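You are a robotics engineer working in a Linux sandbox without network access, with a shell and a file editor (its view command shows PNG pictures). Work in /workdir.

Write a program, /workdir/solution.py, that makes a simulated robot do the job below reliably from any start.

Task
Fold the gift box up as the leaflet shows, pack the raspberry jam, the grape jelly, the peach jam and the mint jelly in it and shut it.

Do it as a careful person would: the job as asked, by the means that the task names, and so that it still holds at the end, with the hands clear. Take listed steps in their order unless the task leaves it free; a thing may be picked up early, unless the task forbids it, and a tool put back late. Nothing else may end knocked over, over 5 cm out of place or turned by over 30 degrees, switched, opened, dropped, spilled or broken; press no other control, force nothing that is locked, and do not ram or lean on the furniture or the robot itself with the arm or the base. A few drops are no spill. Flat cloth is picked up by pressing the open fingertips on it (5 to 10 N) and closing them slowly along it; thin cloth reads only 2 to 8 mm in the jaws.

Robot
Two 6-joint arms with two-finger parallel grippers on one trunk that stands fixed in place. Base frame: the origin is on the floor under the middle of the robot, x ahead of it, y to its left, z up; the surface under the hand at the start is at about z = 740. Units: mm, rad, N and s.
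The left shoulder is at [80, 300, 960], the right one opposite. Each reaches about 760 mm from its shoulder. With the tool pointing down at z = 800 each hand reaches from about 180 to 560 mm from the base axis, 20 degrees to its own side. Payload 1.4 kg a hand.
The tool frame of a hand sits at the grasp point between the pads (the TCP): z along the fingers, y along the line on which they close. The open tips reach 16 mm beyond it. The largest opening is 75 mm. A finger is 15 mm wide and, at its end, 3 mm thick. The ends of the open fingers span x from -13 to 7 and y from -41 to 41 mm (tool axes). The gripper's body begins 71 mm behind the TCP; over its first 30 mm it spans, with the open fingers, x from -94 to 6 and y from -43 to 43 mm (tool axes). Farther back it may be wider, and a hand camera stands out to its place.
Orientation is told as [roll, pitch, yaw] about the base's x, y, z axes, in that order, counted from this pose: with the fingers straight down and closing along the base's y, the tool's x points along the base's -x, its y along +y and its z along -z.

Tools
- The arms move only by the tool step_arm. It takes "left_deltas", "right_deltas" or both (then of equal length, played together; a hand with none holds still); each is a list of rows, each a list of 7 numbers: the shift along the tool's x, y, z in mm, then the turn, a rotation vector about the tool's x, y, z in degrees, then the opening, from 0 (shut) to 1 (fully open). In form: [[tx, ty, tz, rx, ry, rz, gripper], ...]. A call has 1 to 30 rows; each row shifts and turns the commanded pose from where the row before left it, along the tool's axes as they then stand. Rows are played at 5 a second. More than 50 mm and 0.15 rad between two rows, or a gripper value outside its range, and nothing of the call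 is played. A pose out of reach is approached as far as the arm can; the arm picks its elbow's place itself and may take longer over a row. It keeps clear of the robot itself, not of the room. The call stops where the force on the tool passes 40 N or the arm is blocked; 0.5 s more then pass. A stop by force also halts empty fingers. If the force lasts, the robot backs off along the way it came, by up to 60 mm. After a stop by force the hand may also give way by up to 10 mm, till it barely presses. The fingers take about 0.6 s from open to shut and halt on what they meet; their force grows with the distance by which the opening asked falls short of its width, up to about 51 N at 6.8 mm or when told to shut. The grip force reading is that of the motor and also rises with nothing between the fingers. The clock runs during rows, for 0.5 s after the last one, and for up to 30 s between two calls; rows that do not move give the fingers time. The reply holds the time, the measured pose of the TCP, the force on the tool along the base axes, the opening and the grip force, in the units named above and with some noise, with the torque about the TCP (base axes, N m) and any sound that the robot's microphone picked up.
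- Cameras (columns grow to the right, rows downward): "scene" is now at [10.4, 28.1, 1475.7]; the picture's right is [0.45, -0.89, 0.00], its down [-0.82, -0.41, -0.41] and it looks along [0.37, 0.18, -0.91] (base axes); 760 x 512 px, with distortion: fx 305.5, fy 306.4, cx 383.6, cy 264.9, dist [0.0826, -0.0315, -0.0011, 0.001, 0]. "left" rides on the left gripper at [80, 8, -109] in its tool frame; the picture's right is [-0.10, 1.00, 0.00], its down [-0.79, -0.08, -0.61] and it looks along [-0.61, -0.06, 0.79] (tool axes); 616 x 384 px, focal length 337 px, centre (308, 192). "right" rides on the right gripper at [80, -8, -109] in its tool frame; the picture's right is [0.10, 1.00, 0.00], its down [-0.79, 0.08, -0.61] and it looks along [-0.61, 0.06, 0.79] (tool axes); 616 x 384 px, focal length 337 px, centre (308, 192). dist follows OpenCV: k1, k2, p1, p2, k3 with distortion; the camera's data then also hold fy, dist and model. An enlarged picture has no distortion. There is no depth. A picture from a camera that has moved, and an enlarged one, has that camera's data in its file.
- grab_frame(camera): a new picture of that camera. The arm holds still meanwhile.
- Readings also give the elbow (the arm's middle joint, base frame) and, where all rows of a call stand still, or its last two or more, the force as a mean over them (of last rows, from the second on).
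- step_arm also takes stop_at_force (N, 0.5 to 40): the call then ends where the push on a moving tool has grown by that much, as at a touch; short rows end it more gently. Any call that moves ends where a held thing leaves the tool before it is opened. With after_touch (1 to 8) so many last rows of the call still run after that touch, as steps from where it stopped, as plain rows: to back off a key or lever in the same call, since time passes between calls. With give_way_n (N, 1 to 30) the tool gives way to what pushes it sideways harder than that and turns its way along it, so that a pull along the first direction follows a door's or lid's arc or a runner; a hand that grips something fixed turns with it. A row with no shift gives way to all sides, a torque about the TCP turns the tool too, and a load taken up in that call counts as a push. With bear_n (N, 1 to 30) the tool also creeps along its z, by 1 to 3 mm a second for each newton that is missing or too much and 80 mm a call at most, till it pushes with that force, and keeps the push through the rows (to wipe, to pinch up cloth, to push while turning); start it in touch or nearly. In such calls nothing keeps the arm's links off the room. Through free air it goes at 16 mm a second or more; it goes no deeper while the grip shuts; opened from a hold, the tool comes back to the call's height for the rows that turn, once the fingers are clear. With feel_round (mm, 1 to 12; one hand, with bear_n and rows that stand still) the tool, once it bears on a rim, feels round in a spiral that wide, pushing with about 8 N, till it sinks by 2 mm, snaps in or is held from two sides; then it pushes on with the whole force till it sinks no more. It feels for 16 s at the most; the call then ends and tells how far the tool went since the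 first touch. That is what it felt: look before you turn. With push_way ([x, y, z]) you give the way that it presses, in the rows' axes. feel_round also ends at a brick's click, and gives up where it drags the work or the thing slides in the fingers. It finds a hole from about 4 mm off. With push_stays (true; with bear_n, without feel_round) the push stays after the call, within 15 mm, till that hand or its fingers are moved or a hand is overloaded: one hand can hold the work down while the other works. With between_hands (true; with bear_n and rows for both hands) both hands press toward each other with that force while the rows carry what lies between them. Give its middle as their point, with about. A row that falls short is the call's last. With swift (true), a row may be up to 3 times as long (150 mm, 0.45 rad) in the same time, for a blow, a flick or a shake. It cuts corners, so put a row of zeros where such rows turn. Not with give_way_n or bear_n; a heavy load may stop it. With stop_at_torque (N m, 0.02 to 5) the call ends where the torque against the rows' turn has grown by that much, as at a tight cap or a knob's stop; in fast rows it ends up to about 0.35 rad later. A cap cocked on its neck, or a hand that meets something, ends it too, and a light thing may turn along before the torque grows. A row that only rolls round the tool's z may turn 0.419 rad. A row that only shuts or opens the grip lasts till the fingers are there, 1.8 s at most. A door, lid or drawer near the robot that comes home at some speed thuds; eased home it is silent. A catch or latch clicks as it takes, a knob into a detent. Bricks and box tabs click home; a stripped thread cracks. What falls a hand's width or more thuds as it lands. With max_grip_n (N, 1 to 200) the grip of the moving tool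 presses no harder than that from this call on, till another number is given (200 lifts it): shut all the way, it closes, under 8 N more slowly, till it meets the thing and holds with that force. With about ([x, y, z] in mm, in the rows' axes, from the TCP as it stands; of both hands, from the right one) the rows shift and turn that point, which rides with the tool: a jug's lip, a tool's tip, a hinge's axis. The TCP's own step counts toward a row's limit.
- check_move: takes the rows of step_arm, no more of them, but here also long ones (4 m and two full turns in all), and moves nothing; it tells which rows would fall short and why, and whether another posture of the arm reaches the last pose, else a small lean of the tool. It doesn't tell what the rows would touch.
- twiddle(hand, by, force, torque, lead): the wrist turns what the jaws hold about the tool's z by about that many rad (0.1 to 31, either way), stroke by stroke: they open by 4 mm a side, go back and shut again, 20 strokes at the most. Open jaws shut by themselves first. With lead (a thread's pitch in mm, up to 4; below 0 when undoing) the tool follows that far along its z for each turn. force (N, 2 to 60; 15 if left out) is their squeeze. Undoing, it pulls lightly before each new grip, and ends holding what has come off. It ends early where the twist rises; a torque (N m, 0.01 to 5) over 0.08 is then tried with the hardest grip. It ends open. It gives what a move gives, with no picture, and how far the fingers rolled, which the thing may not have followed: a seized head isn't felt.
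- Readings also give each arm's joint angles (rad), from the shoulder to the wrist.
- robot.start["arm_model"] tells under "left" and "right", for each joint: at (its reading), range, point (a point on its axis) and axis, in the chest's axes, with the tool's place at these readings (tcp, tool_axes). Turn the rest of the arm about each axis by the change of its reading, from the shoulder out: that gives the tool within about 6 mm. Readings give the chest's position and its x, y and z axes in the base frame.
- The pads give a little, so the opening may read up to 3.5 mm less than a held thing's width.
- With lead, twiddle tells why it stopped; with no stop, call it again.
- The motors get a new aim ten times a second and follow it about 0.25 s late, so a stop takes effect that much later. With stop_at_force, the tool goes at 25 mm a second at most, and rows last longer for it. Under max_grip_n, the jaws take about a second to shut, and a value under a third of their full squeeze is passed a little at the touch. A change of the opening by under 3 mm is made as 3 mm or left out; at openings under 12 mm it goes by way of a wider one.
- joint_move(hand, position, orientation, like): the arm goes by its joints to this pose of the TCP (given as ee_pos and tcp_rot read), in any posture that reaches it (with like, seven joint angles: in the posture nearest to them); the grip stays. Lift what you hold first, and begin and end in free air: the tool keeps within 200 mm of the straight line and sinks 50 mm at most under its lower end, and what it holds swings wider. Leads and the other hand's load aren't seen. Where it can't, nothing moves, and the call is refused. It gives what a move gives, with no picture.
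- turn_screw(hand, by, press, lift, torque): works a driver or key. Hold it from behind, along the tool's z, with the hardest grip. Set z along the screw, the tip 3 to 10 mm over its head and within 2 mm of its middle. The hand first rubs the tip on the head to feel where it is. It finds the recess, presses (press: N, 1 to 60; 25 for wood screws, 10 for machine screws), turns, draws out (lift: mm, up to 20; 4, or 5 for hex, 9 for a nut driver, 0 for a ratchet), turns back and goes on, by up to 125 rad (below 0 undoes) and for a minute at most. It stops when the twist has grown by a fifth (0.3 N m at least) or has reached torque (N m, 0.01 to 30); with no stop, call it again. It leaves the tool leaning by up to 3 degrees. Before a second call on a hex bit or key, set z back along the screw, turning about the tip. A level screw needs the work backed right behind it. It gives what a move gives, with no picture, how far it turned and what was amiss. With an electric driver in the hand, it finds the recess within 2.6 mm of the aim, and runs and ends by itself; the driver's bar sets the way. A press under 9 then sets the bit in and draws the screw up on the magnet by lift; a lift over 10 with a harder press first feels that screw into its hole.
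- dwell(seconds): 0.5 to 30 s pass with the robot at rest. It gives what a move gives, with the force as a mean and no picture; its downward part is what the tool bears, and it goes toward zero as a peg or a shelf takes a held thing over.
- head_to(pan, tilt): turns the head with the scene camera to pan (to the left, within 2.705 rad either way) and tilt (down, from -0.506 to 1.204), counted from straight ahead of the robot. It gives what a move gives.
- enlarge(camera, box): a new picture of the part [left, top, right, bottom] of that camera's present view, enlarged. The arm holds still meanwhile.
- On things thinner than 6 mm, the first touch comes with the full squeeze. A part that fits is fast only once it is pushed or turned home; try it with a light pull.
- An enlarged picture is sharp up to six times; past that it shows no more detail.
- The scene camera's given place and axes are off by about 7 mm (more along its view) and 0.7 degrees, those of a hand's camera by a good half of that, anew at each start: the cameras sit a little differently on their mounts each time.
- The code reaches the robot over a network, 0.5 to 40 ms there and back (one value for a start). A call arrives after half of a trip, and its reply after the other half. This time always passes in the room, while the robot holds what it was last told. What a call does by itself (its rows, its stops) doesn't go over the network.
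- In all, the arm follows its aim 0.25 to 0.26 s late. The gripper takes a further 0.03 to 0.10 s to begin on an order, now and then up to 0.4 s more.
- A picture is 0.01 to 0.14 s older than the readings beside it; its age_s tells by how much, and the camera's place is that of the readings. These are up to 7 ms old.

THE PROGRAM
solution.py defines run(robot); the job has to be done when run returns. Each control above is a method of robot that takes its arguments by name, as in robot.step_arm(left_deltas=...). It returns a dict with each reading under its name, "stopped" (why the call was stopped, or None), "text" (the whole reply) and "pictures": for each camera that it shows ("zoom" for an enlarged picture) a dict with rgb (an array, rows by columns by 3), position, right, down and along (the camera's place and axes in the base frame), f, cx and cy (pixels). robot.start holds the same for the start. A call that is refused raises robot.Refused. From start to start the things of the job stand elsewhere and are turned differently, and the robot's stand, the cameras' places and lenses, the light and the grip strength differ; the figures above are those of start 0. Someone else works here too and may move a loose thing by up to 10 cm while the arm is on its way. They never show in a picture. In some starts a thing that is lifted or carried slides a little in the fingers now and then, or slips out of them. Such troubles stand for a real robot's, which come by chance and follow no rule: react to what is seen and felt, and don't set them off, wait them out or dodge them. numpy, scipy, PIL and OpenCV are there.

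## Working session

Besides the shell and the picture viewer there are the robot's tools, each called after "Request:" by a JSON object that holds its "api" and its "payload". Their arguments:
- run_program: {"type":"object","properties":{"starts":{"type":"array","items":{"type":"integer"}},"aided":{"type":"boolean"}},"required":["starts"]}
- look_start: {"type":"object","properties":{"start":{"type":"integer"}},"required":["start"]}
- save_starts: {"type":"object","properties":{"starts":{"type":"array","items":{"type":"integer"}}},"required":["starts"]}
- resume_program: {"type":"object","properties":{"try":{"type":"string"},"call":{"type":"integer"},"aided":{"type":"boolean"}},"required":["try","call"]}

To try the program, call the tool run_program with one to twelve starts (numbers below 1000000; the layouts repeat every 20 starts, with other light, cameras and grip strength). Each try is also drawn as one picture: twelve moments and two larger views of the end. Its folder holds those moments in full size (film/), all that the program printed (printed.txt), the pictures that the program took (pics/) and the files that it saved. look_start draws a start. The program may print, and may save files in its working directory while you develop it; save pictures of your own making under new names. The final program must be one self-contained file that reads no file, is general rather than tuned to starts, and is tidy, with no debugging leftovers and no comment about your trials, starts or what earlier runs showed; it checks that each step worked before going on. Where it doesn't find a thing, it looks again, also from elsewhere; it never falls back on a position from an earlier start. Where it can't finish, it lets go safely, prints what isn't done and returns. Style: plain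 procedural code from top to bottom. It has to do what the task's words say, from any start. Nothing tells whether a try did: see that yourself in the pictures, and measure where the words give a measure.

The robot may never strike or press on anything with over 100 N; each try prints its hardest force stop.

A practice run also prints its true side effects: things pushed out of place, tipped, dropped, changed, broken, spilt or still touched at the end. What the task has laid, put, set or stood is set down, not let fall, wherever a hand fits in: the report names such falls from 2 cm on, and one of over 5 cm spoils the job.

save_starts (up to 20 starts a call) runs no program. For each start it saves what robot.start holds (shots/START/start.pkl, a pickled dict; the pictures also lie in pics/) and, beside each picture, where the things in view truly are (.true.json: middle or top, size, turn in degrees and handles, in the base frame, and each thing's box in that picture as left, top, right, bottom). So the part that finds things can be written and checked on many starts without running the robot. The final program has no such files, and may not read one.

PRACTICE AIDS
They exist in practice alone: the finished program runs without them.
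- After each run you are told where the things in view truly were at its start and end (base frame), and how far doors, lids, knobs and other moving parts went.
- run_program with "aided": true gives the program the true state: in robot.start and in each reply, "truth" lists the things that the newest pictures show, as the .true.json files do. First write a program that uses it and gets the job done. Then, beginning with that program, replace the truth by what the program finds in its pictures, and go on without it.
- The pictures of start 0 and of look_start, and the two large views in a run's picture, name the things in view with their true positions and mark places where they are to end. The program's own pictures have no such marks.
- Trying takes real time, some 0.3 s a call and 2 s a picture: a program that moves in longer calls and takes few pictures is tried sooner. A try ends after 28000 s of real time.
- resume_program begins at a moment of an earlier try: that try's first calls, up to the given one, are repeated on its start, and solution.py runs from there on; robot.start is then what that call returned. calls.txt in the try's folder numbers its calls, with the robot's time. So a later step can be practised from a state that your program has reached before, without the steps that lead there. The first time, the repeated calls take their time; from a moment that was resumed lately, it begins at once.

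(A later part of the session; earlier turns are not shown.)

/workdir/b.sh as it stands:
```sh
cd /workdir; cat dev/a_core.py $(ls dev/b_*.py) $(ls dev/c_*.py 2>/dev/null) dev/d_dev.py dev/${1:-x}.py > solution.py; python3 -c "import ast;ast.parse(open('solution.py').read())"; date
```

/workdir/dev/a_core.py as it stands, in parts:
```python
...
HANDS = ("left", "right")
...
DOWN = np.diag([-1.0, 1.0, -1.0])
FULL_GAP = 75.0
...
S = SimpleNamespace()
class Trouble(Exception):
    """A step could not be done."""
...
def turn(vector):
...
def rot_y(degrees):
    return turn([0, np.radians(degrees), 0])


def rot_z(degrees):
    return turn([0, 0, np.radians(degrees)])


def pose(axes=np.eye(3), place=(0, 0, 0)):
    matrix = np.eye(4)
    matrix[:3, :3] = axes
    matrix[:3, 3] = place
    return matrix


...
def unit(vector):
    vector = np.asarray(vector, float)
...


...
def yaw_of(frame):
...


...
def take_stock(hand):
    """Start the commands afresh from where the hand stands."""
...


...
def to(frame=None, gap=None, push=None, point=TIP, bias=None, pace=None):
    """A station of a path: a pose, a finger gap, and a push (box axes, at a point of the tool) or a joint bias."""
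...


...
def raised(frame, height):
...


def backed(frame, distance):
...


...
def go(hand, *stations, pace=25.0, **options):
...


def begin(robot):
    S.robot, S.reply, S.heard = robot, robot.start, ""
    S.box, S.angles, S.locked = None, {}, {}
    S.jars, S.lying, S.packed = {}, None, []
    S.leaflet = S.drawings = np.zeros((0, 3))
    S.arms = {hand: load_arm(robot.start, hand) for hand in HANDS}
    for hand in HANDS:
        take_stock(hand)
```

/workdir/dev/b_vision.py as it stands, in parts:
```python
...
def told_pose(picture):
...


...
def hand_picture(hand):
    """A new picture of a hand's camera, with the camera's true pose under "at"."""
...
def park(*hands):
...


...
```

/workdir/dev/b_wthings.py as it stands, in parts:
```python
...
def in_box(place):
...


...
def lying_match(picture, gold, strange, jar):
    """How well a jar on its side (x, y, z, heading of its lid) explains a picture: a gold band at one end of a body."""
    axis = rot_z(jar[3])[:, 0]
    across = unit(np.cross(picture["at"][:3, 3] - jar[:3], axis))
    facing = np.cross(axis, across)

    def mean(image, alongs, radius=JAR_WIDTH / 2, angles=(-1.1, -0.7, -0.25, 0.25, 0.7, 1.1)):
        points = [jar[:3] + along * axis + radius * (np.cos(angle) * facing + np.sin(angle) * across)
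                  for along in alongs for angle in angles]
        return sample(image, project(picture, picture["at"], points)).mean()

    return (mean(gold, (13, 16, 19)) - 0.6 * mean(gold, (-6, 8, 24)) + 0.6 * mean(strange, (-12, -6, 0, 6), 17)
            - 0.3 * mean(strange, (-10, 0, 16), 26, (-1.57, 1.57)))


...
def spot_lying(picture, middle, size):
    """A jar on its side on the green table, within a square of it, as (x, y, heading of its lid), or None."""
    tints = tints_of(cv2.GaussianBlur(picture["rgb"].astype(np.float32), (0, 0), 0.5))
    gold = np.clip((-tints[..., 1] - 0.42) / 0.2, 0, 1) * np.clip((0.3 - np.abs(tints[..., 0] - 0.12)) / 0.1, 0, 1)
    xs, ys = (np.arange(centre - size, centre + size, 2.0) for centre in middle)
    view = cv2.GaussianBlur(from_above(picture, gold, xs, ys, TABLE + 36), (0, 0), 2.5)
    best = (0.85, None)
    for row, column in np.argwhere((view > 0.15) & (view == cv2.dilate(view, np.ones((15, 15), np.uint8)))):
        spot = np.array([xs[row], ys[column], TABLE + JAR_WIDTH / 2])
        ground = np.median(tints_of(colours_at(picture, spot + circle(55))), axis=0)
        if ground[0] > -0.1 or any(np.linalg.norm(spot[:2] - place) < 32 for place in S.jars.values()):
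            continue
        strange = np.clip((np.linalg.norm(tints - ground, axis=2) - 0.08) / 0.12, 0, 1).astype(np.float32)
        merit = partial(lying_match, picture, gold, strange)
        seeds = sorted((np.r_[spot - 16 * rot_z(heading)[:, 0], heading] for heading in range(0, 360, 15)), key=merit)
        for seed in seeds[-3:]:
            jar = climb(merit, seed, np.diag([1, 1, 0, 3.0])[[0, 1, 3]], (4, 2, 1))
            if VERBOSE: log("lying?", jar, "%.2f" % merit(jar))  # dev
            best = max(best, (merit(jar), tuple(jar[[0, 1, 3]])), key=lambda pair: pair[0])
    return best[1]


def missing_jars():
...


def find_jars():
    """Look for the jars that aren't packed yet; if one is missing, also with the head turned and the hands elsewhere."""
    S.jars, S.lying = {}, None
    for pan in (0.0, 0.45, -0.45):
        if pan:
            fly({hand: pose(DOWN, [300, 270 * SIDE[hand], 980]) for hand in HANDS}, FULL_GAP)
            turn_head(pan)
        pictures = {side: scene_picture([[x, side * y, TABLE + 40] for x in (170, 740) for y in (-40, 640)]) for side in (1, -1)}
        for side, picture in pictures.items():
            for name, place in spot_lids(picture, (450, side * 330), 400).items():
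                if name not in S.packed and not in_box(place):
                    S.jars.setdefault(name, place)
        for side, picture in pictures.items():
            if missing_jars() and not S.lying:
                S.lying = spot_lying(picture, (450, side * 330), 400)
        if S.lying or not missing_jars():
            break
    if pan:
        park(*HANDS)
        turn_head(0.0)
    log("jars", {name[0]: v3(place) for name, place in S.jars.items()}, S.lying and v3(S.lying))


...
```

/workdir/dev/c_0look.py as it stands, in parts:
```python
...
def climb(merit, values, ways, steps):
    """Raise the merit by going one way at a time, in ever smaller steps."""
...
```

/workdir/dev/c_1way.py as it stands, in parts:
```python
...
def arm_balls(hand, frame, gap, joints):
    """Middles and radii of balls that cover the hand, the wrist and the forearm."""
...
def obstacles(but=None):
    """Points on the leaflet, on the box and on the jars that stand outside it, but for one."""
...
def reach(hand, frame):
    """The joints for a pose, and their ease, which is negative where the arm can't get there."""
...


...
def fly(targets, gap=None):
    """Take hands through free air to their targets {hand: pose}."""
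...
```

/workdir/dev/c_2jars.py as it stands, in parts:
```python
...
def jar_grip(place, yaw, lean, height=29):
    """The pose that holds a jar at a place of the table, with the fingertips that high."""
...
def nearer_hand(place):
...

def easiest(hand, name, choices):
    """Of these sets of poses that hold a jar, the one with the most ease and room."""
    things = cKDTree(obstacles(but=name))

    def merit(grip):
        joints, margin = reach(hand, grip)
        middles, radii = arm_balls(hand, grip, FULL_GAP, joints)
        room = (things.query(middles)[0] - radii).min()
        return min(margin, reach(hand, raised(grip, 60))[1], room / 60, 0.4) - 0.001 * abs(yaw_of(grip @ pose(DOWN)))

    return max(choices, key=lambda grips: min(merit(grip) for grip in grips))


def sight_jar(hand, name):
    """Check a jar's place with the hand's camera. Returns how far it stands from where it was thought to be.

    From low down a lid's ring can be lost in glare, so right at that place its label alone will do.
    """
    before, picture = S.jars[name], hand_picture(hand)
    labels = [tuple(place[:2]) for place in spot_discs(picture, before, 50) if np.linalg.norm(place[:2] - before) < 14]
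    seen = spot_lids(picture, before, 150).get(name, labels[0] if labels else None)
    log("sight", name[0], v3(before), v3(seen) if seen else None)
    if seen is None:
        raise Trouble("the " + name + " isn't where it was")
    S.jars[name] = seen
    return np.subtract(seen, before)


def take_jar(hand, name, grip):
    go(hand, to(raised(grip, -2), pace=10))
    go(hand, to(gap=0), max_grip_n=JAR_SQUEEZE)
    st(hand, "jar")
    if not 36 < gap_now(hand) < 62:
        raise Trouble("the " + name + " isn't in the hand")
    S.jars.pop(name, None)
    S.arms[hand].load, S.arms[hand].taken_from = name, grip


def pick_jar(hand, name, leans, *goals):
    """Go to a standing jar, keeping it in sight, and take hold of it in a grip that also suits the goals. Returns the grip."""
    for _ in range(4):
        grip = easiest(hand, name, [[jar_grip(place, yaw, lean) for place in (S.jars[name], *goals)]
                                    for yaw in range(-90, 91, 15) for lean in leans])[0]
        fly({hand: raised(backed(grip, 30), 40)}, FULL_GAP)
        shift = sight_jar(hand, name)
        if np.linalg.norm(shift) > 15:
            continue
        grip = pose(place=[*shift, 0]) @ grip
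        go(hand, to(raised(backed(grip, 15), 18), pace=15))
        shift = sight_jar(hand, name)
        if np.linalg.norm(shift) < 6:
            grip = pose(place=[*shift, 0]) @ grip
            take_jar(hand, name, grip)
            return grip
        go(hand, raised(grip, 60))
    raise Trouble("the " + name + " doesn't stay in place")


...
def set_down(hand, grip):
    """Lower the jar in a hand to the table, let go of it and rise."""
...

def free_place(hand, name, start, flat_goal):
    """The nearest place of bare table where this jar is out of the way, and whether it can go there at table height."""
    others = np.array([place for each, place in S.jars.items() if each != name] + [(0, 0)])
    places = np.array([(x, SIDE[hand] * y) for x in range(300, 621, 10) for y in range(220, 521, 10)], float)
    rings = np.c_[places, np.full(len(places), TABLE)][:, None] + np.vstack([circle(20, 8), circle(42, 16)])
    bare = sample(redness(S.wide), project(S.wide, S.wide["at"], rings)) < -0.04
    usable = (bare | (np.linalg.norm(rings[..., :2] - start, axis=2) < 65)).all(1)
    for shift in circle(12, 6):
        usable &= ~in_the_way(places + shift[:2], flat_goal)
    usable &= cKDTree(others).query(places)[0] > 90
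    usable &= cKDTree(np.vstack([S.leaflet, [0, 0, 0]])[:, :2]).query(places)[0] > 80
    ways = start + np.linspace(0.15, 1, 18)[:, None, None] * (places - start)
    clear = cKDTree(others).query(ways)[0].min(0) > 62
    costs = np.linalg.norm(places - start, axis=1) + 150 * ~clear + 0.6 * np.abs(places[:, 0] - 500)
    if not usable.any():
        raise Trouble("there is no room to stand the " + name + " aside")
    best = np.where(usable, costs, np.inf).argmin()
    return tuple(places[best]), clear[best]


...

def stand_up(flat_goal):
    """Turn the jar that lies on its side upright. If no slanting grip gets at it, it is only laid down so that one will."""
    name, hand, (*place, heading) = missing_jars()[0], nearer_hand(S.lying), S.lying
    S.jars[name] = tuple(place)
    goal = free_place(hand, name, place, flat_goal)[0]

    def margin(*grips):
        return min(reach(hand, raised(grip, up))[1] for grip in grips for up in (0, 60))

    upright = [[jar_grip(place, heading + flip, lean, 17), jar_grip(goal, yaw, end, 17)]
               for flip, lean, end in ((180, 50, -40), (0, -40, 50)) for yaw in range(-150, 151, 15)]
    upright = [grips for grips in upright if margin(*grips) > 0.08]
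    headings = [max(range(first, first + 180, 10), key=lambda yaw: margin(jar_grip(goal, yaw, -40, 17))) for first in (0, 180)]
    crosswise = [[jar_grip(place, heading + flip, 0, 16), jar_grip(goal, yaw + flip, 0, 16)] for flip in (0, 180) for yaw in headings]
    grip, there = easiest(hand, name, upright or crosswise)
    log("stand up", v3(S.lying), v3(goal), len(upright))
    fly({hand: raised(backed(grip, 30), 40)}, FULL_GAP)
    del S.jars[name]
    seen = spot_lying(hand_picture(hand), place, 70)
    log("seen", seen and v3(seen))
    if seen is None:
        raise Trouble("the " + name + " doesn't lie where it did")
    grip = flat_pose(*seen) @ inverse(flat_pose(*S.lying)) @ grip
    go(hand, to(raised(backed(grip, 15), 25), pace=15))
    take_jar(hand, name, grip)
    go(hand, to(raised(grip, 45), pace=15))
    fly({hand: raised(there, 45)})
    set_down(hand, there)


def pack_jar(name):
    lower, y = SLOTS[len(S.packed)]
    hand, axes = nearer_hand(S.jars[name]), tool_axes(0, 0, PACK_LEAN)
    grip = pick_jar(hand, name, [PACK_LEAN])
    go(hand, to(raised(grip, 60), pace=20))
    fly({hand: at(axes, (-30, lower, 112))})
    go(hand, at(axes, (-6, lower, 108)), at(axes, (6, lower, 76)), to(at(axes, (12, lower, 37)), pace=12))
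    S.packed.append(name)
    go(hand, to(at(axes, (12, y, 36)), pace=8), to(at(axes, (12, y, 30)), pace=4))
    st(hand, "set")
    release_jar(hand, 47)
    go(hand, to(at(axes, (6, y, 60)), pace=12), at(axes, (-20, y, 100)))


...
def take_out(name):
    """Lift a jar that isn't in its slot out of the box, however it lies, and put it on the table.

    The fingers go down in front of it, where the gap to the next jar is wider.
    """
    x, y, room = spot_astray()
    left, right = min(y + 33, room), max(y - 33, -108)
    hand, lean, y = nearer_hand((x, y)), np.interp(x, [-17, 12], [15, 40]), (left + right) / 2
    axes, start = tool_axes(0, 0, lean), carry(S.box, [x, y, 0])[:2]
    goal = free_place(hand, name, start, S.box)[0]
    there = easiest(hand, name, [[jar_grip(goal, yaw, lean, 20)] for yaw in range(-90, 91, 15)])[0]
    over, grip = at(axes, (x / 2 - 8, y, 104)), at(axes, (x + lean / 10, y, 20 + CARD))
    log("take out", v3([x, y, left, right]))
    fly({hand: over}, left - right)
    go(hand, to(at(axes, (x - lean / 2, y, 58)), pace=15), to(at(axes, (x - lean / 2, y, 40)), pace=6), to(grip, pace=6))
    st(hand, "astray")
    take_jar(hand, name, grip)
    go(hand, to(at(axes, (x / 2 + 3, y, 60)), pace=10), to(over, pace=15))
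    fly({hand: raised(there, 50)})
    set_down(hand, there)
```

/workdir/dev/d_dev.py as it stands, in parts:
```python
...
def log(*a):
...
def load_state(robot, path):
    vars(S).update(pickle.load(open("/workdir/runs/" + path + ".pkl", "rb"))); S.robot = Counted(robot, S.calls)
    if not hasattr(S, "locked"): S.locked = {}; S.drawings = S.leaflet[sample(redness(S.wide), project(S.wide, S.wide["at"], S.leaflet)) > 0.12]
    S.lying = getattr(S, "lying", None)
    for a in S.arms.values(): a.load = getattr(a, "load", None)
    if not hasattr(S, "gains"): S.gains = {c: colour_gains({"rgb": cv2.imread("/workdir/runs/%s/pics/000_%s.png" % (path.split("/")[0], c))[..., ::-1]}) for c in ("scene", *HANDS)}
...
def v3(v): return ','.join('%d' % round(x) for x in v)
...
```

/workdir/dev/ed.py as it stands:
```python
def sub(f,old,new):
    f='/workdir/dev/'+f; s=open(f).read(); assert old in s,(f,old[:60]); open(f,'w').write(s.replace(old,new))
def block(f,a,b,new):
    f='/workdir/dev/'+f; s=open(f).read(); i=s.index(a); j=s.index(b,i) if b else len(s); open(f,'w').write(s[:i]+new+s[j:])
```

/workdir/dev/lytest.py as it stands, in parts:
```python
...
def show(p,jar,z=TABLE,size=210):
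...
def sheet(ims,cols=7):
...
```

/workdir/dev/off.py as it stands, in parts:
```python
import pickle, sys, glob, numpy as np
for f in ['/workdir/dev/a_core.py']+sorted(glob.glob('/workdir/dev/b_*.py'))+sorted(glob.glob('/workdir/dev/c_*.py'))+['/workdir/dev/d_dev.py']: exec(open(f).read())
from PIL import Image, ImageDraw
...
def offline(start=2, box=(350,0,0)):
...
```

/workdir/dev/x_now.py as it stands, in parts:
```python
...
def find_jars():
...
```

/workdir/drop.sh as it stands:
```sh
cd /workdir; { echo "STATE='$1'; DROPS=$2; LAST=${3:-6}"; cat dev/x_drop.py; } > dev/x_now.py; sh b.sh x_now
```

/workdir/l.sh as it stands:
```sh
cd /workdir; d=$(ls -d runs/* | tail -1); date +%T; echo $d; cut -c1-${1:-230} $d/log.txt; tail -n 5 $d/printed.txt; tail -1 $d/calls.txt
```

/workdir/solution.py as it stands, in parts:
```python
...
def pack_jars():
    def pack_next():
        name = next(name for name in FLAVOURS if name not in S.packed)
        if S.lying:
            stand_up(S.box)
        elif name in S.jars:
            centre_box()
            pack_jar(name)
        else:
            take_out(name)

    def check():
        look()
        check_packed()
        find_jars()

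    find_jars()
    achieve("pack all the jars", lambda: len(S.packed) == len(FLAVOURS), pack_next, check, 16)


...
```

View /tmp/a.png

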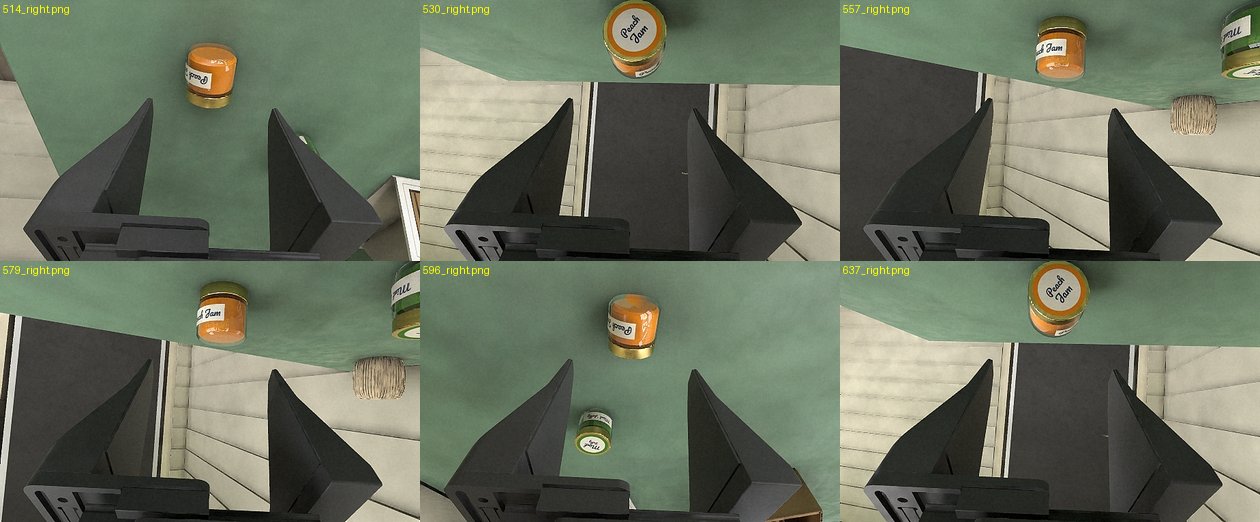

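```bash
cd /workdir && cat > /tmp/e.py <<'EOF'
exec(open('/workdir/dev/ed.py').read())
sub('b_wthings.py','''    """How well a jar on its side (x, y, z, heading of its lid) explains a picture: a gold band at one end of a body."""
    axis = rot_z(jar[3])[:, 0]
''','''    """How well a fallen jar (x, y, z, heading and dip of its lid) explains a picture: a gold band at one end of a body."""
    axis = rot_z(jar[3]) @ rot_y(jar[4])[:, 0]
''')
sub('b_wthings.py','''    """A jar on its side on the green table, within a square of it, as (x, y, heading of its lid), or None."""''',
'''    """A jar on its side or its lid, within a square of the green table, as (x, y, heading and dip of its lid), or None."""''')
block('b_wthings.py','        seeds = sorted((np.r_[spot - 16','    return best[1]','''        seeds = sorted((np.r_[spot - 16 * rot_z(heading)[:, 0], heading, 0] for heading in range(0, 360, 15)), key=merit)
        away = unit((spot - picture["at"][:3, 3]) * [1, 1, 0])
        for seed in seeds[-3:] + [max((np.r_[spot + far * away, 0, 90] for far in range(10, 90, 5)), key=merit)]:
            jar = climb(merit, seed, np.diag([1, 1, 0, 3, 0])[[0, 1, 3]], (4, 2, 1))
            if VERBOSE: log("lying?", jar, "%.2f" % merit(jar))  # dev
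            best = max(best, (merit(jar), tuple(jar[[0, 1, 3, 4]])), key=lambda pair: pair[0])
''')
block('c_2jars.py','def easiest(','def sight_jar(','''def grip_judge(hand, name):
    """A function that rates poses which hold a jar by the worst one's ease and room."""
    things = cKDTree(obstacles(but=name))

    def merit(grip):
        joints, margin = reach(hand, grip)
        middles, radii = arm_balls(hand, grip, FULL_GAP, joints)
        room = (things.query(middles)[0] - radii).min()
        return min(margin, reach(hand, raised(grip, 60))[1], room / 60, 0.4)

    return lambda grips: min(merit(grip) for grip in grips)


def easiest(hand, name, choices):
    """Of these sets of poses that hold a jar, the one with the most ease and room and the least turn."""
    judge = grip_judge(hand, name)
    return max(choices, key=lambda grips: min(judge([grip]) - 0.001 * abs(yaw_of(grip @ pose(DOWN))) for grip in grips))


''')
block('c_2jars.py','def stand_up(','def pack_jar(','''def stand_up(flat_goal):
    """Give a fallen jar a quarter turn toward upright. If no slanting grip gets at it, it is only laid down so that one will."""
    name, hand = missing_jars()[0], nearer_hand(S.lying)
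    S.jars[name] = S.lying[:2]
    over = easiest(hand, name, [[jar_grip(S.lying, yaw, 0)] for yaw in range(-90, 91, 30)])[0]
    fly({hand: raised(over, 60)}, FULL_GAP)
    del S.jars[name]
    seen = spot_lying(hand_picture(hand), S.lying[:2], 70)
    log("seen", v3(S.lying), seen and v3(seen))
    if seen is None:
        raise Trouble("the " + name + " doesn't lie where it did")
    *place, heading, dip = seen
    S.jars[name] = tuple(place)
    goal, judge = free_place(hand, name, place, flat_goal)[0], grip_judge(hand, name)

    def slanting(spot, headings):
        """Grips at a lid that points these ways, each with the lean in which it points a quarter turn higher."""
        return [(jar_grip(spot, each + flip, lean, 17), end) for each in headings for flip, lean, end in ((180, 50, -40), (0, -40, 50))]

    choices = [[grip, jar_grip(goal, yaw, end, 17)] for grip, end in slanting(place, range(0, 360, 30) if dip else [heading])
               if judge([grip]) > 0.08 for yaw in range(-150, 151, 15)]
    choices = [grips for grips in choices if dip or judge(grips) > 0.08]
    log("stand up", v3(goal), len(choices))
    if not choices:
        best = sorted(range(0, 360, 15), key=lambda each: max(judge([grip]) for grip, _ in slanting(goal, [each])))[-3:]
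        choices = [[jar_grip(place, heading + flip, 0, 16), jar_grip(goal, each + flip, 0, 16)] for flip in (0, 180) for each in best]
    grip, there = easiest(hand, name, choices)
    fly({hand: raised(backed(grip, 30), 40)})
    go(hand, to(raised(backed(grip, 15), 25), pace=15))
    take_jar(hand, name, grip)
    go(hand, to(raised(grip, 45), pace=15))
    fly({hand: raised(there, 45)})
    set_down(hand, there)


''')
EOF
python3 /tmp/e.py && sed -n '/^def climb/,/^def /p' dev/c_0look.py && cat > /tmp/t.py <<'EOF'
exec(open('/workdir/dev/lytest.py').read())
import json
VERBOSE=True
offline(2)
st_=pickle.load(open('/workdir/runs/067_start82/pack_all_the_jars5.pkl','rb')); vars(S).update(st_)
def pic(n,cam='zoom'):
    d='/workdir/runs/067_start82/pics/%03d_%s'%(n,cam); p=json.load(open(d+'.json')); p['rgb']=np.uint8(np.clip(cv2.imread(d+'.png')[...,::-1]*S.gains['scene' if cam=='zoom' else cam],0,255))
    p['at']=told_pose(p)@(S.scene_error if cam=='zoom' else np.eye(4)); return p
for n in (556,567,513,529):
    try: p=pic(n)
    except Exception as e: print(n,e); continue
    print(n, spot_lying(p,(450,-330),400))
for n in (514,596,557,579): print(n, spot_lying(pic(n,'right'),(500,-455),70))
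EOF
ls runs/067_start82/pics | grep png | sed -n '/^50[0-9]/,/^58/p' | tr '\n' ' '; python3 /tmp/t.py
```

```text
def climb(merit, values, ways, steps):
    """Raise the merit by going one way at a time, in ever smaller steps."""
    best = merit(values)
    for step in steps:
        for _ in range(6):
            before = best
            for way in ways:
                for change in (step * way, -step * way):
                    while (score := merit(values + change)) > best:
                        values, best = values + change, score
            if best == before:
                break
    return values


def fit_box(picture, names):
509_zoom.png 510_zoom.png 511_zoom.png 512_zoom.png 514_right.png 525_zoom.png 526_zoom.png 527_zoom.png 528_zoom.png 530_right.png 535_zoom.png 536_zoom.png 537_zoom.png 538_zoom.png 540_right.png 552_zoom.png 553_zoom.png 554_zoom.png 555_zoom.png 557_right.png 562_zoom.png 563_zoom.png 564_zoom.png 565_zoom.png 568_right.png 573_zoom.png 574_zoom.png 575_zoom.png 576_zoom.png 579_right.png 590_zoom.png 591_zoom.png 592_zoom.png 593_zoom.png 596_right.png 606_zoom.png 607_zoom.png 608_zoom.png 609_zoom.png 612_right.png 618_zoom.png 619_zoom.png 620_zoom.png 621_zoom.png 623_right.png 632_zoom.png 633_zoom.png 634_zoom.png 635_zoom.png 637_right.png 642_zoom.png 643_zoom.png 644_zoom.png 645_zoom.png 647_right.png 652_zoom.png 653_zoom.png 654_zoom.png 655_zoom.png 657_right.png 663_zoom.png 664_zoom.png 665_zoom.png 666_zoom.png 668_right.png 673_zoom.png 674_zoom.png 675_zoom.png 676_zoom.png 678_right.png 683_zoom.png 684_zoom.png 685_zoom.png 686_zoom.png 556 [Errno 2] No such file or directory: '/workdir/runs/067_start82/pics/556_zoom.json'
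567 [Errno 2] No such file or directory: '/workdir/runs/067_start82/pics/567_zoom.json'
513 [Errno 2] No such file or directory: '/workdir/runs/067_start82/pics/513_zoom.json'
529 [Errno 2] No such file or directory: '/workdir/runs/067_start82/pics/529_zoom.json'
lying? [ 507.1 -465.   761.5  360.     0. ] 1.43
lying? [ 507.5 -465.1  761.5    0.     0. ] 1.42
lying? [ 507.  -465.   761.5    0.     0. ] 1.43
lying? [ 520.  -464.6  761.5    0.    90. ] 0.64
514 (np.float64(507.0), np.float64(-465.0), np.float64(0.0), np.float64(0.0))
lying? [ 494.  -471.1  761.5  240.     0. ] 0.75
lying? [ 495.9 -471.   761.5  234.     0. ] 0.80
lying? [ 495.3 -469.7  761.5  243.     0. ] 0.79
lying? [ 501.9 -455.4  761.5    0.    90. ] 0.86
lying? [ 498.  -459.9  761.5   60.     0. ] 1.25
lying? [ 498.1 -462.   761.5   66.     0. ] 1.26
lying? [ 496.7 -460.3  761.5   57.     0. ] 1.24
lying? [ 513.4 -430.6  761.5    0.    90. ] 0.72
596 (np.float64(498.143593539449), np.float64(-462.0), np.float64(66.0), np.float64(0.0))
lying? [ 511.9 -485.   761.5  210.     0. ] 0.60
lying? [ 522.  -493.   761.5  180.     0. ] 0.47
lying? [ 513.3 -477.7  761.5  213.     0. ] 0.61
lying? [ 535.9 -545.   761.5    0.    90. ] 0.34
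557 None
lying? [ 519.5 -481.9  761.5  201.     0. ] 0.51
lying? [ 511.3 -470.7  761.5  225.     0. ] 0.65
lying? [ 512.  -480.1  761.5  210.     0. ] 0.61
lying? [ 514.1 -503.1  761.5    0.    90. ] 0.46
579 None
```

```bash
cd /workdir && sed -i 's/for n in (556,567,513,529)/for n in (555,565,576,512,528,593)/; s/^for n in (514,596,557,579).*//' /tmp/t.py && python3 /tmp/t.py | sed 's/np.float64//g' | cut -c1-120; cat >> /tmp/t.py <<'EOF'
VERBOSE=False
sheet([show(pic(n),(498,-459,0)) for n in (555,565,576,512,528,593)],6)
EOF
python3 /tmp/t.py >/dev/null
```

```text
lying? [ 476.3 -435.3  761.5  117.     0. ] 0.89
lying? [ 476.1 -435.5  761.5  117.     0. ] 0.90
lying? [ 474.  -433.9  761.5  120.     0. ] 0.83
lying? [ 499.  -459.6  761.5    0.    90. ] 1.27
lying? [ 494.7 -458.3  761.5   45.     0. ] 0.77
lying? [ 504.9 -453.5  761.5   75.     0. ] 0.82
lying? [ 501.  -457.9  761.5   60.     0. ] 0.82
lying? [ 524.4 -450.8  761.5    0.    90. ] 0.29
555 ((498.96553662115326), (-459.58618654777473), (0.0), (90.0))
lying? [ 479.3 -443.3  761.5  141.     0. ] 0.89
lying? [ 476.1 -435.5  761.5  117.     0. ] 0.88
lying? [ 484.  -432.9  761.5  120.     0. ] 0.86
lying? [ 498.6 -460.   761.5    0.    90. ] 1.25
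565 ((498.5862286987974), (-460.0344598662466), (0.0), (90.0))
lying? [ 479.3 -439.3  761.5  135.     0. ] 0.86
lying? [ 476.1 -435.5  761.5  117.     0. ] 0.86
lying? [ 484.  -432.9  761.5  123.     0. ] 0.86
lying? [ 499.  -459.6  761.5    0.    90. ] 1.29
lying? [ 501.1 -459.   761.5   57.     0. ] 0.83
lying? [ 494.7 -458.3  761.5   45.     0. ] 0.75
lying? [ 501.  -457.9  761.5   60.     0. ] 0.82
lying? [ 524.4 -450.8  761.5    0.    90. ] 0.29
576 ((498.96553662115326), (-459.58618654777473), (0.0), (90.0))
lying? [ 486.  -445.9  761.5  120.     0. ] 0.60
lying? [ 481.9 -446.   761.5  147.     0. ] 0.68
lying? [ 489.3 -451.3  761.5  138.     0. ] 0.69
lying? [ 509.7 -471.   761.5    0.    90. ] 0.73
lying? [ 500.1 -451.   761.5   24.     0. ] 0.73
lying? [ 504.  -464.9  761.5    0.     0. ] 1.29
lying? [ 502.7 -453.3  761.5   45.     0. ] 0.80
lying? [ 566.3 -487.5  761.5    0.    90. ] 0.36
lying? [ 506.1 -467.   761.5    6.     0. ] 1.29
lying? [ 504.  -465.   761.5    0.     0. ] 1.30
lying? [ 508.5 -469.1  761.5   12.     0. ] 1.16
lying? [ 528.3 -473.8  761.5    0.    90. ] 0.79
512 ((504.0), (-465.0), (0.0), (0.0))
lying? [ 481.5 -448.1  761.5  153.     0. ] 0.81
lying? [ 492.  -441.9  761.5  120.     0. ] 0.66
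lying? [ 480.3 -440.3  761.5  147.     0. ] 0.85
lying? [ 507.5 -458.1  761.5    0.    90. ] 0.73
lying? [ 500.  -455.   761.5   78.     0. ] 1.15
lying? [ 498.9 -456.5  761.5   75.     0. ] 1.19
lying? [ 495.  -458.9  761.5   63.     0. ] 1.08
lying? [ 511.  -454.2  761.5    0.    90. ] 0.77
528 ((498.8588952783597), (-456.4548132206251), (75.0), (0.0))
lying? [ 481.3 -441.3  761.5  135.     0. ] 0.89
lying? [ 482.1 -440.5  761.5  111.     0. ] 0.68
lying? [ 487.  -439.9  761.5  120.     0. ] 0.69
lying? [ 515.4 -462.3  761.5    0.    90. ] 0.59
lying? [ 494.9 -458.5  761.5   51.     0. ] 1.17
lying? [ 493.7 -461.3  761.5   45.     0. ] 1.13
lying? [ 498.  -457.9  761.5   60.     0. ] 1.20
lying? [ 522.  -459.2  761.5    0.    90. ] 0.44
593 ((498.0), (-457.856406460551), (60.0), (0.0))
```

View /tmp/a.png

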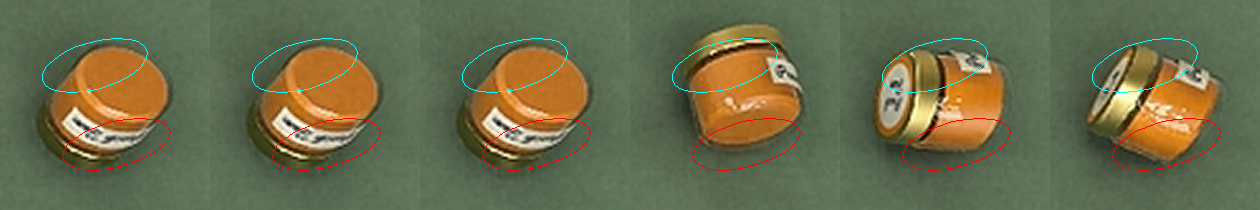

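```bash
cd /workdir && cat > dev/x_lay.py <<'EOF'
def true_at(name): return [x["centre"][:2] for x in S.reply["truth"] if x["name"] == name][0]
def run(robot):
    load_state(robot, "065_start82/pack_all_the_jars1")
    S.reply = {**S.reply, **robot.start}
    for h in HANDS: take_stock(h)
    hand = "right"; find_jars()
    for name, goal in (("peach jam", (470, -440)), ("mint jelly", (590, -300))):
        home = S.jars[name]
        grip = pick_jar(hand, name, [50]); go(hand, raised(grip, 50))
        there = easiest(hand, name, [[jar_grip(goal, yaw, -40, 28)] for yaw in range(-150, 151, 15)])[0]
        fly({hand: raised(there, 45)}); set_down(hand, there)
        heading = yaw_of(there @ pose(DOWN) @ pose(rot_y(-40)))
        for k in range(12):
            park(*HANDS); find_jars(); true = np.array(true_at(name)) + [4, -3]
            log("RESULT", name[0], "true", v3(true), "heading %.0f" % (heading % 360), "scene", "UPRIGHT " + v3(S.jars[name]) if name in S.jars else S.lying and v3(S.lying))
            S.jars[name] = tuple(true)
            over = easiest(hand, name, [[jar_grip(true, yaw, 0)] for yaw in range(-90, 91, 30)])[0]
            fly({hand: raised(over, 60)}, FULL_GAP); del S.jars[name]
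            seen = spot_lying(hand_picture(hand), true, 70); log("RESULT    hand", seen and v3(seen))
            S.jars[name] = tuple(true)
            if seen and not seen[3] and (k == 0 or abs((seen[2] - heading + 180) % 360 - 180) < 25): heading = seen[2]
            grip, there = easiest(hand, name, [[jar_grip(true, heading + flip, 0, 16), jar_grip(goal, heading + 30 + flip, 0, 16)] for flip in (0, 180)])
            fly({hand: raised(grip, 50)}); go(hand, raised(grip, 20)); take_jar(hand, name, grip); go(hand, raised(grip, 15), raised(there, 15)); set_down(hand, there)
            heading += 30
        park(*HANDS); S.packed.append(name); S.jars = {"x": goal}
        real = globals()["find_jars"]
        if name == "peach jam":
            def find_again():
                real(); 
            S.packed.pop(); find_jars()
            for _ in range(3):
                if S.lying: stand_up(S.box); park(*HANDS); find_jars()
EOF
sh b.sh x_lay
```

```text
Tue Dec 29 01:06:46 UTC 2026
```

Request:
{"api": "resume_program", "payload": {"try": "065_start82", "call": 406, "aided": true}}

```text
start 82: the program crashed; ended at 859 s after 197 calls; force stops 0; side effects: none; picture: runs/068_start82/film.png
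truly, at the start (base frame, mm): gift box middle [384.0, -2.0, 741.0], turned -88.0 degrees; raspberry jam middle [479.0, 220.0, 761.0], turned -178.0 degrees; gift box inside top [388.0, -2.0, 743.0], turned -88.0 degrees; grape jelly middle [597.0, 288.0, 761.0], turned 22.0 degrees; peach jam middle [460.0, -335.0, 761.0], turned -1.0 degrees; mint jelly middle [593.0, -352.0, 761.0], turned -43.0 degrees; gift box right front ear middle [316.0, -142.0, 741.0], turned to -0.0 degrees (shut 90.0, open 0.0); gift box right outer wall middle [388.0, -158.0, 741.0], turned to -0.0 degrees (shut 90.0, open 0.0); gift box right wall top middle [389.0, -194.0, 741.0], turned to -0.0 degrees (shut 90.0, open 0.0); gift box right inner wall middle [390.0, -229.0, 741.0], turned to -0.0 degrees (shut 90.0, open 0.0); gift box front wall middle [310.0, -4.0, 741.0], turned to -0.0 degrees (shut 90.0, open 0.0); gift box right back ear middle [460.0, -138.0, 741.0], turned to 0.0 degrees (shut 90.0, open 0.0); gift box back wall middle [458.0, 0.0, 741.0], turned to -0.0 degrees (shut 90.0, open 0.0); gift box left inner wall middle [377.0, 224.0, 741.0], turned to -0.0 degrees (shut 90.0, open 0.0); gift box right lid wing middle [532.0, -133.0, 741.0], turned to 0.0 degrees (shut 90.0, open 0.0); gift box left wall top middle [378.0, 190.0, 741.0], turned to -0.0 degrees (shut 90.0, open 0.0)
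truly, at the end (base frame, mm): gift box middle [400.0, -4.0, 741.0], turned -89.0 degrees; raspberry jam middle [413.0, 75.0, 764.0], turned -175.0 degrees; gift box inside top [404.0, -4.0, 743.0], turned -89.0 degrees; grape jelly middle [413.0, 24.0, 764.0], turned 22.0 degrees; peach jam middle [467.0, -438.0, 761.0], turned 14.0 degrees; mint jelly middle [580.0, -284.0, 762.0], turned 165.0 degrees; gift box right lid wing middle [444.0, -138.0, 845.0], turned to -0.0 degrees (shut 90.0, open 0.0); gift box right back ear middle [425.0, -124.0, 772.0], turned to 89.3 degrees (shut 90.0, open 0.0); gift box right wall top middle [401.0, -124.0, 806.0], turned to 92.0 degrees (shut 90.0, open 0.0); gift box right outer wall middle [401.0, -127.0, 774.0], turned to 89.6 degrees (shut 90.0, open 0.0); gift box right inner wall middle [401.0, -120.0, 775.0], turned to 87.4 degrees (shut 90.0, open 0.0); gift box lid middle [443.0, -3.0, 846.0], turned to -0.1 degrees (shut 90.0, open 0.0); gift box back wall middle [442.0, -3.0, 774.0], turned to 89.3 degrees (shut 90.0, open 0.0); gift box tuck flap middle [444.0, -3.0, 915.0], turned to -0.2 degrees (shut 90.0, open 0.0); leaflet middle [756.0, -7.0, 873.0], turned -98.0 degrees; gift box front wall middle [359.0, -4.0, 774.0], turned to 90.1 degrees (shut 90.0, open 0.0)
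truly, parts that move: gift box right front ear turns from 90 (shut) to 0 (open) degrees: -0 at the start, -0 to -0 on the way, -0 at the end; gift box right outer wall turns from 90 (shut) to 0 (open) degrees: -0 at the start, -0 to 89.6 on the way, 89.6 at the end; gift box right wall top turns from 90 (shut) to 0 (open) degrees: -0 at the start, -0 to 92 on the way, 92 at the end; gift box right inner wall turns from 90 (shut) to 0 (open) degrees: -0 at the start, -0 to 87.4 on the way, 87.4 at the end; gift box front wall turns from 90 (shut) to 0 (open) degrees: -0 at the start, -0 to 90.1 on the way, 90.1 at the end; gift box right back ear turns from 90 (shut) to 0 (open) degrees: 0 at the start, 0 to 89.3 on the way, 89.3 at the end; gift box back wall turns from 90 (shut) to 0 (open) degrees: -0 at the start, -0 to 89.3 on the way, 89.3 at the end; gift box left inner wall turns from 90 (shut) to 0 (open) degrees: -0 at the start, -0 to 85.9 on the way, 85.9 at the end
Traceback (most recent call last):
  File "solution.py", line 282, in send
    rows[hand + "_deltas"].append(row_toward(hand, *entry))
                                  ~~~~~~~~~~^^^^^^^^^^^^^^
  File "solution.py", line 268, in row_toward
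    raise Trouble("the " + hand + " arm can't reach there")
<run_path>.Trouble: the right arm can't reach there

During handling of the above exception, another exception occurred:

Traceback (most recent call last):
  File "solution.py", line 2258, in run
    fly({hand: raised(grip, 50)}); go(hand, raised(grip, 20)); take_jar(hand, name, grip); go(hand, raised(grip, 15), raised(there, 15)); set_down(hand, there)
    ~~~^^^^^^^^^^^^^^^^^^^^^^^^^^
  File "solution.py", line 1170, in fly
    play(paths)
    ~~~~^^^^^^^
  File "solution.py", line 309, in play
    halt = send({hand: path[first:first + 30] for hand, path in paths.items()}, options)
  File "solution.py", line 288, in send
    raise Trouble(str(reason))
<run_path>.Trouble: the right arm can't reach there
```

```bash
cd /workdir && sh l.sh 150 | grep -E "RESULT|seen|stand up|Error|TROUBLE|STOP|line" | sed 's/RESULT//; s/  */ /g' | awk '/ hand /{printf " | %s\n", $3; next} {printf "%s", $0} !/true/{print ""}'
```

```text
 612.3 p true 467,-449 heading 90 scene 465,-447,87,0 | 464,-452,93,0
 631.2 p true 477,-440 heading 123 scene UPRIGHT 453,-412 | 473,-442,123,0
 649.4 p true 472,-440 heading 153 scene UPRIGHT 444,-419 | 470,-440,153,0
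 665.8 p true 470,-442 heading 183 scene 466,-442,180,0 | 467,-443,177,0
 682.7 p true 472,-442 heading 207 scene 471,-442,210,0 | 469,-442,216,0
 699.6 p true 469,-437 heading 246 scene 469,-436,243,0 | 465,-440,243,0
 722.4 p true 471,-442 heading 273 scene 471,-440,279,0 | 469,-442,276,0
 741.3 p true 476,-439 heading 306 scene 473,-439,309,0 | 473,-439,312,0
 758.8 p true 472,-439 heading 342 scene 468,-438,339,0 | 470,-441,336,0
 776.0 p true 472,-439 heading 6 scene 468,-439,6,0 | 470,-440,369,0
 792.7 p true 473,-438 heading 39 scene 475,-440,45,0 | 472,-440,45,0
 811.8 p true 470,-437 heading 75 scene 471,-434,75,0 | 468,-440,78,0
 855.0 m true 584,-287 heading 255 scene UPRIGHT 452,-410 | 594,-294,255,0
 File "solution.py", line 309, in play
 File "solution.py", line 288, in send
```

```bash
cd /workdir && cat > /tmp/e.py <<'EOF'
exec(open('/workdir/dev/ed.py').read())
sub('b_wthings.py','''    """Look for the jars that aren't packed yet; if one is missing, also with the head turned and the hands elsewhere."""
    S.jars, S.lying = {}, None
''','''    """Look for the jars that aren't packed yet; if one is missing, also with the head turned and the hands elsewhere.

    A lid where a hand has just found no standing jar may belong to one that lies facing the camera.
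    """
    missed, S.missed, S.jars, S.lying = S.missed, None, {}, None
''')
sub('b_wthings.py','''                if name not in S.packed and not in_box(place):
''','''                fallen = missed and np.linalg.norm(np.subtract(place, missed)) < 25 and spot_lying(picture, place, 70)
                if not (name in S.packed or in_box(place) or fallen):
''')
sub('a_core.py','S.jars, S.lying, S.packed = {}, None, []','S.jars, S.lying, S.missed, S.packed = {}, None, None, []')
sub('d_dev.py','S.lying = getattr(S, "lying", None)','S.lying = getattr(S, "lying", None); S.missed = getattr(S, "missed", None)')
sub('c_2jars.py','''    for _ in range(4):
        grip = easiest(''','''    for _ in range(4):
        S.missed = S.jars[name]
        grip = easiest(''')
sub('c_2jars.py','''    S.arms[hand].load, S.arms[hand].taken_from = name, grip
''','''    S.arms[hand].load, S.arms[hand].taken_from, S.missed = name, grip, None
''')
sub('c_2jars.py','''def free_place(hand, name, start, flat_goal):
    """The nearest place of bare table where this jar is out of the way, and whether it can go there at table height."""
''','''def free_place(hand, name, start, flat_goal, handy=600):
    """The nearest place of bare table where this jar is out of the way, and whether it can go there at table height.

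    If it can be, it is no farther from the shoulder than is handy.
    """
''')
sub('c_2jars.py','''    if not usable.any():
        raise Trouble("there is no room''','''    costs += 4 * np.maximum(np.linalg.norm(places - S.arms[hand].points[0, :2], axis=1) - handy, 0)
    if not usable.any():
        raise Trouble("there is no room''')
sub('c_2jars.py','[[jar_grip(S.lying, yaw, 0)] for yaw in range(-90, 91, 30)]','[[jar_grip(S.lying, yaw, lean)] for lean in (0, 20) for yaw in range(-90, 91, 30)]')
sub('c_2jars.py','goal, judge = free_place(hand, name, place, flat_goal)[0], grip_judge','goal, judge = free_place(hand, name, place, flat_goal, 430)[0], grip_judge')
sub('c_2jars.py','''        choices = [[jar_grip(place, heading + flip, 0, 16), jar_grip(goal, each + flip, 0, 16)] for flip in (0, 180) for each in best]
''','''        choices = [[jar_grip(place, heading + flip, lean, 16), jar_grip(goal, each + flip, lean, 16)]
                   for lean in (0, 20, 40) for flip in (0, 180) for each in best]
''')
sub('c_2jars.py','[each])))[-3:]','[each])))[-6:]')
sub('c_2jars.py','goal = free_place(hand, name, start, S.box)[0]','goal = free_place(hand, name, start, S.box, 430)[0]')
EOF
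python3 /tmp/e.py && cat > /tmp/t.py <<'EOF'
exec(open('/workdir/dev/off.py').read())
offline(2,(400,0,0))
vars(S).update(pickle.load(open('/workdir/runs/067_start82/pack_all_the_jars5.pkl','rb')))
import time
hand='right'; name='peach jam'
def slanting(spot, headings):
    return [(jar_grip(spot, each + flip, lean, 17), end) for each in headings for flip, lean, end in ((180, 50, -40), (0, -40, 50))]
for place in [(280,-250),(400,-200),(480,-200),(560,-200),(620,-200),(640,-450),(300,-470),(280,-50)]:
    S.jars={'mint jelly':(597,-356),name:place}
    goal,judge=free_place(hand,name,place,S.box,430)[0],grip_judge(hand,name)
    over = easiest(hand, name, [[jar_grip(place, yaw, lean)] for lean in (0,20) for yaw in range(-90, 91, 30)])
    best = sorted(range(0, 360, 15), key=lambda each: max(judge([grip]) for grip, _ in slanting(goal, [each])))[-6:]
    out=[]
    for heading in range(0,360,30):
        ch=[[grip, jar_grip(goal, yaw, end, 17)] for grip, end in slanting(place,[heading]) if judge([grip]) > 0.08 for yaw in range(-150, 151, 15)]
        ch=[g for g in ch if judge(g)>0.08]
        if ch: out.append('  U'); continue
        ch=[[jar_grip(place, heading + flip, lean, 16), jar_grip(goal, each + flip, lean, 16)] for lean in (0, 20, 40) for flip in (0, 180) for each in best]
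        out.append('%3d'%max(-99,100*judge(easiest(hand,name,ch))))
    print(place,v3(goal),'over %.2f'%judge(over),best,' '.join(out))
EOF
time python3 /tmp/t.py
```

```text
(280, -250) 440,-460 over 0.06 [60, 210, 75, 90, 225, 240]   U   2   4  -3  -2   4   1   2   4  -3   U   U
(400, -200) 460,-460 over 0.33 [75, 90, 105, 210, 225, 240]  -7  -4   6  32   9  -6  -7  -4   6   U   U  -6
(480, -200) 460,-460 over 0.40 [75, 90, 105, 210, 225, 240]  28  -1 -21  -3  -4  36  28  -1 -21   U  -4  36
(560, -200) 460,-460 over 0.40 [75, 90, 105, 210, 225, 240]   8  29  29  37   U -32   U   U   U  40  29 -32
(620, -200) 460,-460 over 0.23 [75, 90, 105, 210, 225, 240]  17   4 -11 -99  -3   U   U   4 -11 -99  -3   8
(640, -450) 460,-460 over -20.54 [75, 90, 105, 210, 225, 240]   8   8 -99 -99  11   U   U   U -99 -99   8   8
(300, -470) 300,-470 over 0.38 [225, 30, 60, 255, 45, 240]   U   U   U  24  24  24  24   U   U   U  29  29
(280, -50) 450,-460 over 0.20 [105, 210, 75, 90, 225, 240]   7   0  20  24  21  23   7   0  20  24   U  23
real	1m12.607s
user	1m11.711s
sys	0m0.090s
```

```bash
cd /workdir && cat > /tmp/e.py <<'EOF'
exec(open('/workdir/dev/ed.py').read())
sub('c_2jars.py','''    over = easiest(hand, name, [[jar_grip(S.lying, yaw, lean)] for lean in (0, 20) for yaw in range(-90, 91, 30)])[0]
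    fly({hand: raised(over, 60)}, FULL_GAP)
''','''    lean = np.interp(np.linalg.norm(S.lying[:2] - S.arms[hand].points[0, :2]), [430, 560], [0, 40])
    over = easiest(hand, name, [[jar_grip(S.lying, yaw, lean, 55)] for yaw in range(-90, 91, 30)])[0]
    fly({hand: raised(over, 50)}, FULL_GAP)
''')
sub('c_2jars.py','[each])))[-6:]','[each])))[-10:]')
EOF
python3 /tmp/e.py && sed -i 's/\[-6:\]/[-10:]/; s/\[\[jar_grip(place, yaw, lean)\] for lean in (0,20) for/[[jar_grip(place, yaw, np.interp(np.linalg.norm(place - S.arms[hand].points[0, :2]), [430, 560], [0, 40]),55)] for/; s/,best,/,/' /tmp/t.py && python3 /tmp/t.py;  sh drop.sh 065_start82/pack_all_the_jars1 "[('p',2,0.3),('p',1,0.7),('m',1,0.25),('m',2,0.45),('m',1,0.55)]"; sed -i 's/check, 16)/check, 40)/' solution.py
```

```text
(280, -250) 440,-460 over 0.10   U   2   4  -3  -2   4   1   2   4  -3   U   U
(400, -200) 460,-460 over 0.33  -7  -4   6  32   9  -6  -7  -4   6   U   U  -6
(480, -200) 460,-460 over 0.40  28  -1 -21  -3  -4  36  28  -1 -21   U  -4  36
(560, -200) 460,-460 over 0.40  18  40  40  40   U -32   U   U   U  40  33 -32
(620, -200) 460,-460 over 0.30  29   4 -11 -99  -3   U   U   4 -11 -99  -3   9
(640, -450) 460,-460 over 0.40  35  40 -99 -99  11   U   U   U -99 -99  11  40
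(300, -470) 300,-470 over 0.40   U   U   U  29  29  29  29   U   U   U  33  33
(280, -50) 450,-460 over 0.37   7   0  20  24  21  23   7   0  20  24   U  23
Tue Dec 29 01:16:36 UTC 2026
```

Request:
{"api": "resume_program", "payload": {"try": "065_start82", "call": 406, "aided": true}}

```text
start 82: the program ran to its end; ended at 988 s after 325 calls; force stops 0; side effects: none; picture: runs/069_start82/film.png
truly, at the start (base frame, mm): gift box middle [384.0, -2.0, 741.0], turned -88.0 degrees; raspberry jam middle [479.0, 220.0, 761.0], turned -178.0 degrees; gift box inside top [388.0, -2.0, 743.0], turned -88.0 degrees; grape jelly middle [597.0, 288.0, 761.0], turned 22.0 degrees; peach jam middle [460.0, -335.0, 761.0], turned -1.0 degrees; mint jelly middle [593.0, -352.0, 761.0], turned -43.0 degrees; gift box right front ear middle [316.0, -142.0, 741.0], turned to -0.0 degrees (shut 90.0, open 0.0); gift box right outer wall middle [388.0, -158.0, 741.0], turned to -0.0 degrees (shut 90.0, open 0.0); gift box right wall top middle [389.0, -194.0, 741.0], turned to -0.0 degrees (shut 90.0, open 0.0); gift box right inner wall middle [390.0, -229.0, 741.0], turned to -0.0 degrees (shut 90.0, open 0.0); gift box front wall middle [310.0, -4.0, 741.0], turned to -0.0 degrees (shut 90.0, open 0.0); gift box right back ear middle [460.0, -138.0, 741.0], turned to 0.0 degrees (shut 90.0, open 0.0); gift box back wall middle [458.0, 0.0, 741.0], turned to -0.0 degrees (shut 90.0, open 0.0); gift box left inner wall middle [377.0, 224.0, 741.0], turned to -0.0 degrees (shut 90.0, open 0.0); gift box right lid wing middle [532.0, -133.0, 741.0], turned to 0.0 degrees (shut 90.0, open 0.0); gift box left wall top middle [378.0, 190.0, 741.0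], turned to -0.0 degrees (shut 90.0, open 0.0)
truly, at the end (base frame, mm): gift box middle [409.0, -9.0, 741.0], turned -86.0 degrees; raspberry jam middle [416.0, 71.0, 764.0], turned -172.0 degrees; gift box inside top [413.0, -9.0, 743.0], turned -86.0 degrees; grape jelly middle [419.0, 24.0, 764.0], turned 27.0 degrees; peach jam middle [421.0, -24.0, 764.0], turned -117.0 degrees; mint jelly middle [419.0, -78.0, 764.0], turned 31.0 degrees; gift box right wall top middle [417.0, -129.0, 806.0], turned to 91.9 degrees (shut 90.0, open 0.0); gift box right lid wing middle [462.0, -141.0, 845.0], turned to -0.0 degrees (shut 90.0, open 0.0); gift box left lid wing middle [443.0, 129.0, 845.0], turned to 1.2 degrees (shut 90.0, open 0.0); gift box right outer wall middle [417.0, -132.0, 774.0], turned to 89.6 degrees (shut 90.0, open 0.0); gift box left wall top middle [400.0, 111.0, 806.0], turned to 93.4 degrees (shut 90.0, open 0.0); gift box right inner wall middle [416.0, -125.0, 775.0], turned to 87.5 degrees (shut 90.0, open 0.0); gift box left outer wall middle [400.0, 114.0, 774.0], turned to 89.6 degrees (shut 90.0, open 0.0); gift box right back ear middle [441.0, -127.0, 772.0], turned to 89.3 degrees (shut 90.0, open 0.0); gift box left inner wall middle [401.0, 107.0, 774.0], turned to 86.0 degrees (shut 90.0, open 0.0)
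truly, parts that move: gift box right front ear turns from 90 (shut) to 0 (open) degrees: -0 at the start, -0 to 89.3 on the way, 89.3 at the end; gift box right outer wall turns from 90 (shut) to 0 (open) degrees: -0 at the start, -0 to 89.6 on the way, 89.6 at the end; gift box right wall top turns from 90 (shut) to 0 (open) degrees: -0 at the start, -0 to 92 on the way, 91.9 at the end; gift box right inner wall turns from 90 (shut) to 0 (open) degrees: -0 at the start, -0 to 87.5 on the way, 87.5 at the end; gift box front wall turns from 90 (shut) to 0 (open) degrees: -0 at the start, -0 to 90.1 on the way, 89.3 at the end; gift box right back ear turns from 90 (shut) to 0 (open) degrees: 0 at the start, 0 to 89.3 on the way, 89.3 at the end; gift box back wall turns from 90 (shut) to 0 (open) degrees: -0 at the start, -0 to 89.4 on the way, 89.1 at the end; gift box left inner wall turns from 90 (shut) to 0 (open) degrees: -0 at the start, -0 to 86 on the way, 86 at the end
The box is folded, packed and shut.
```

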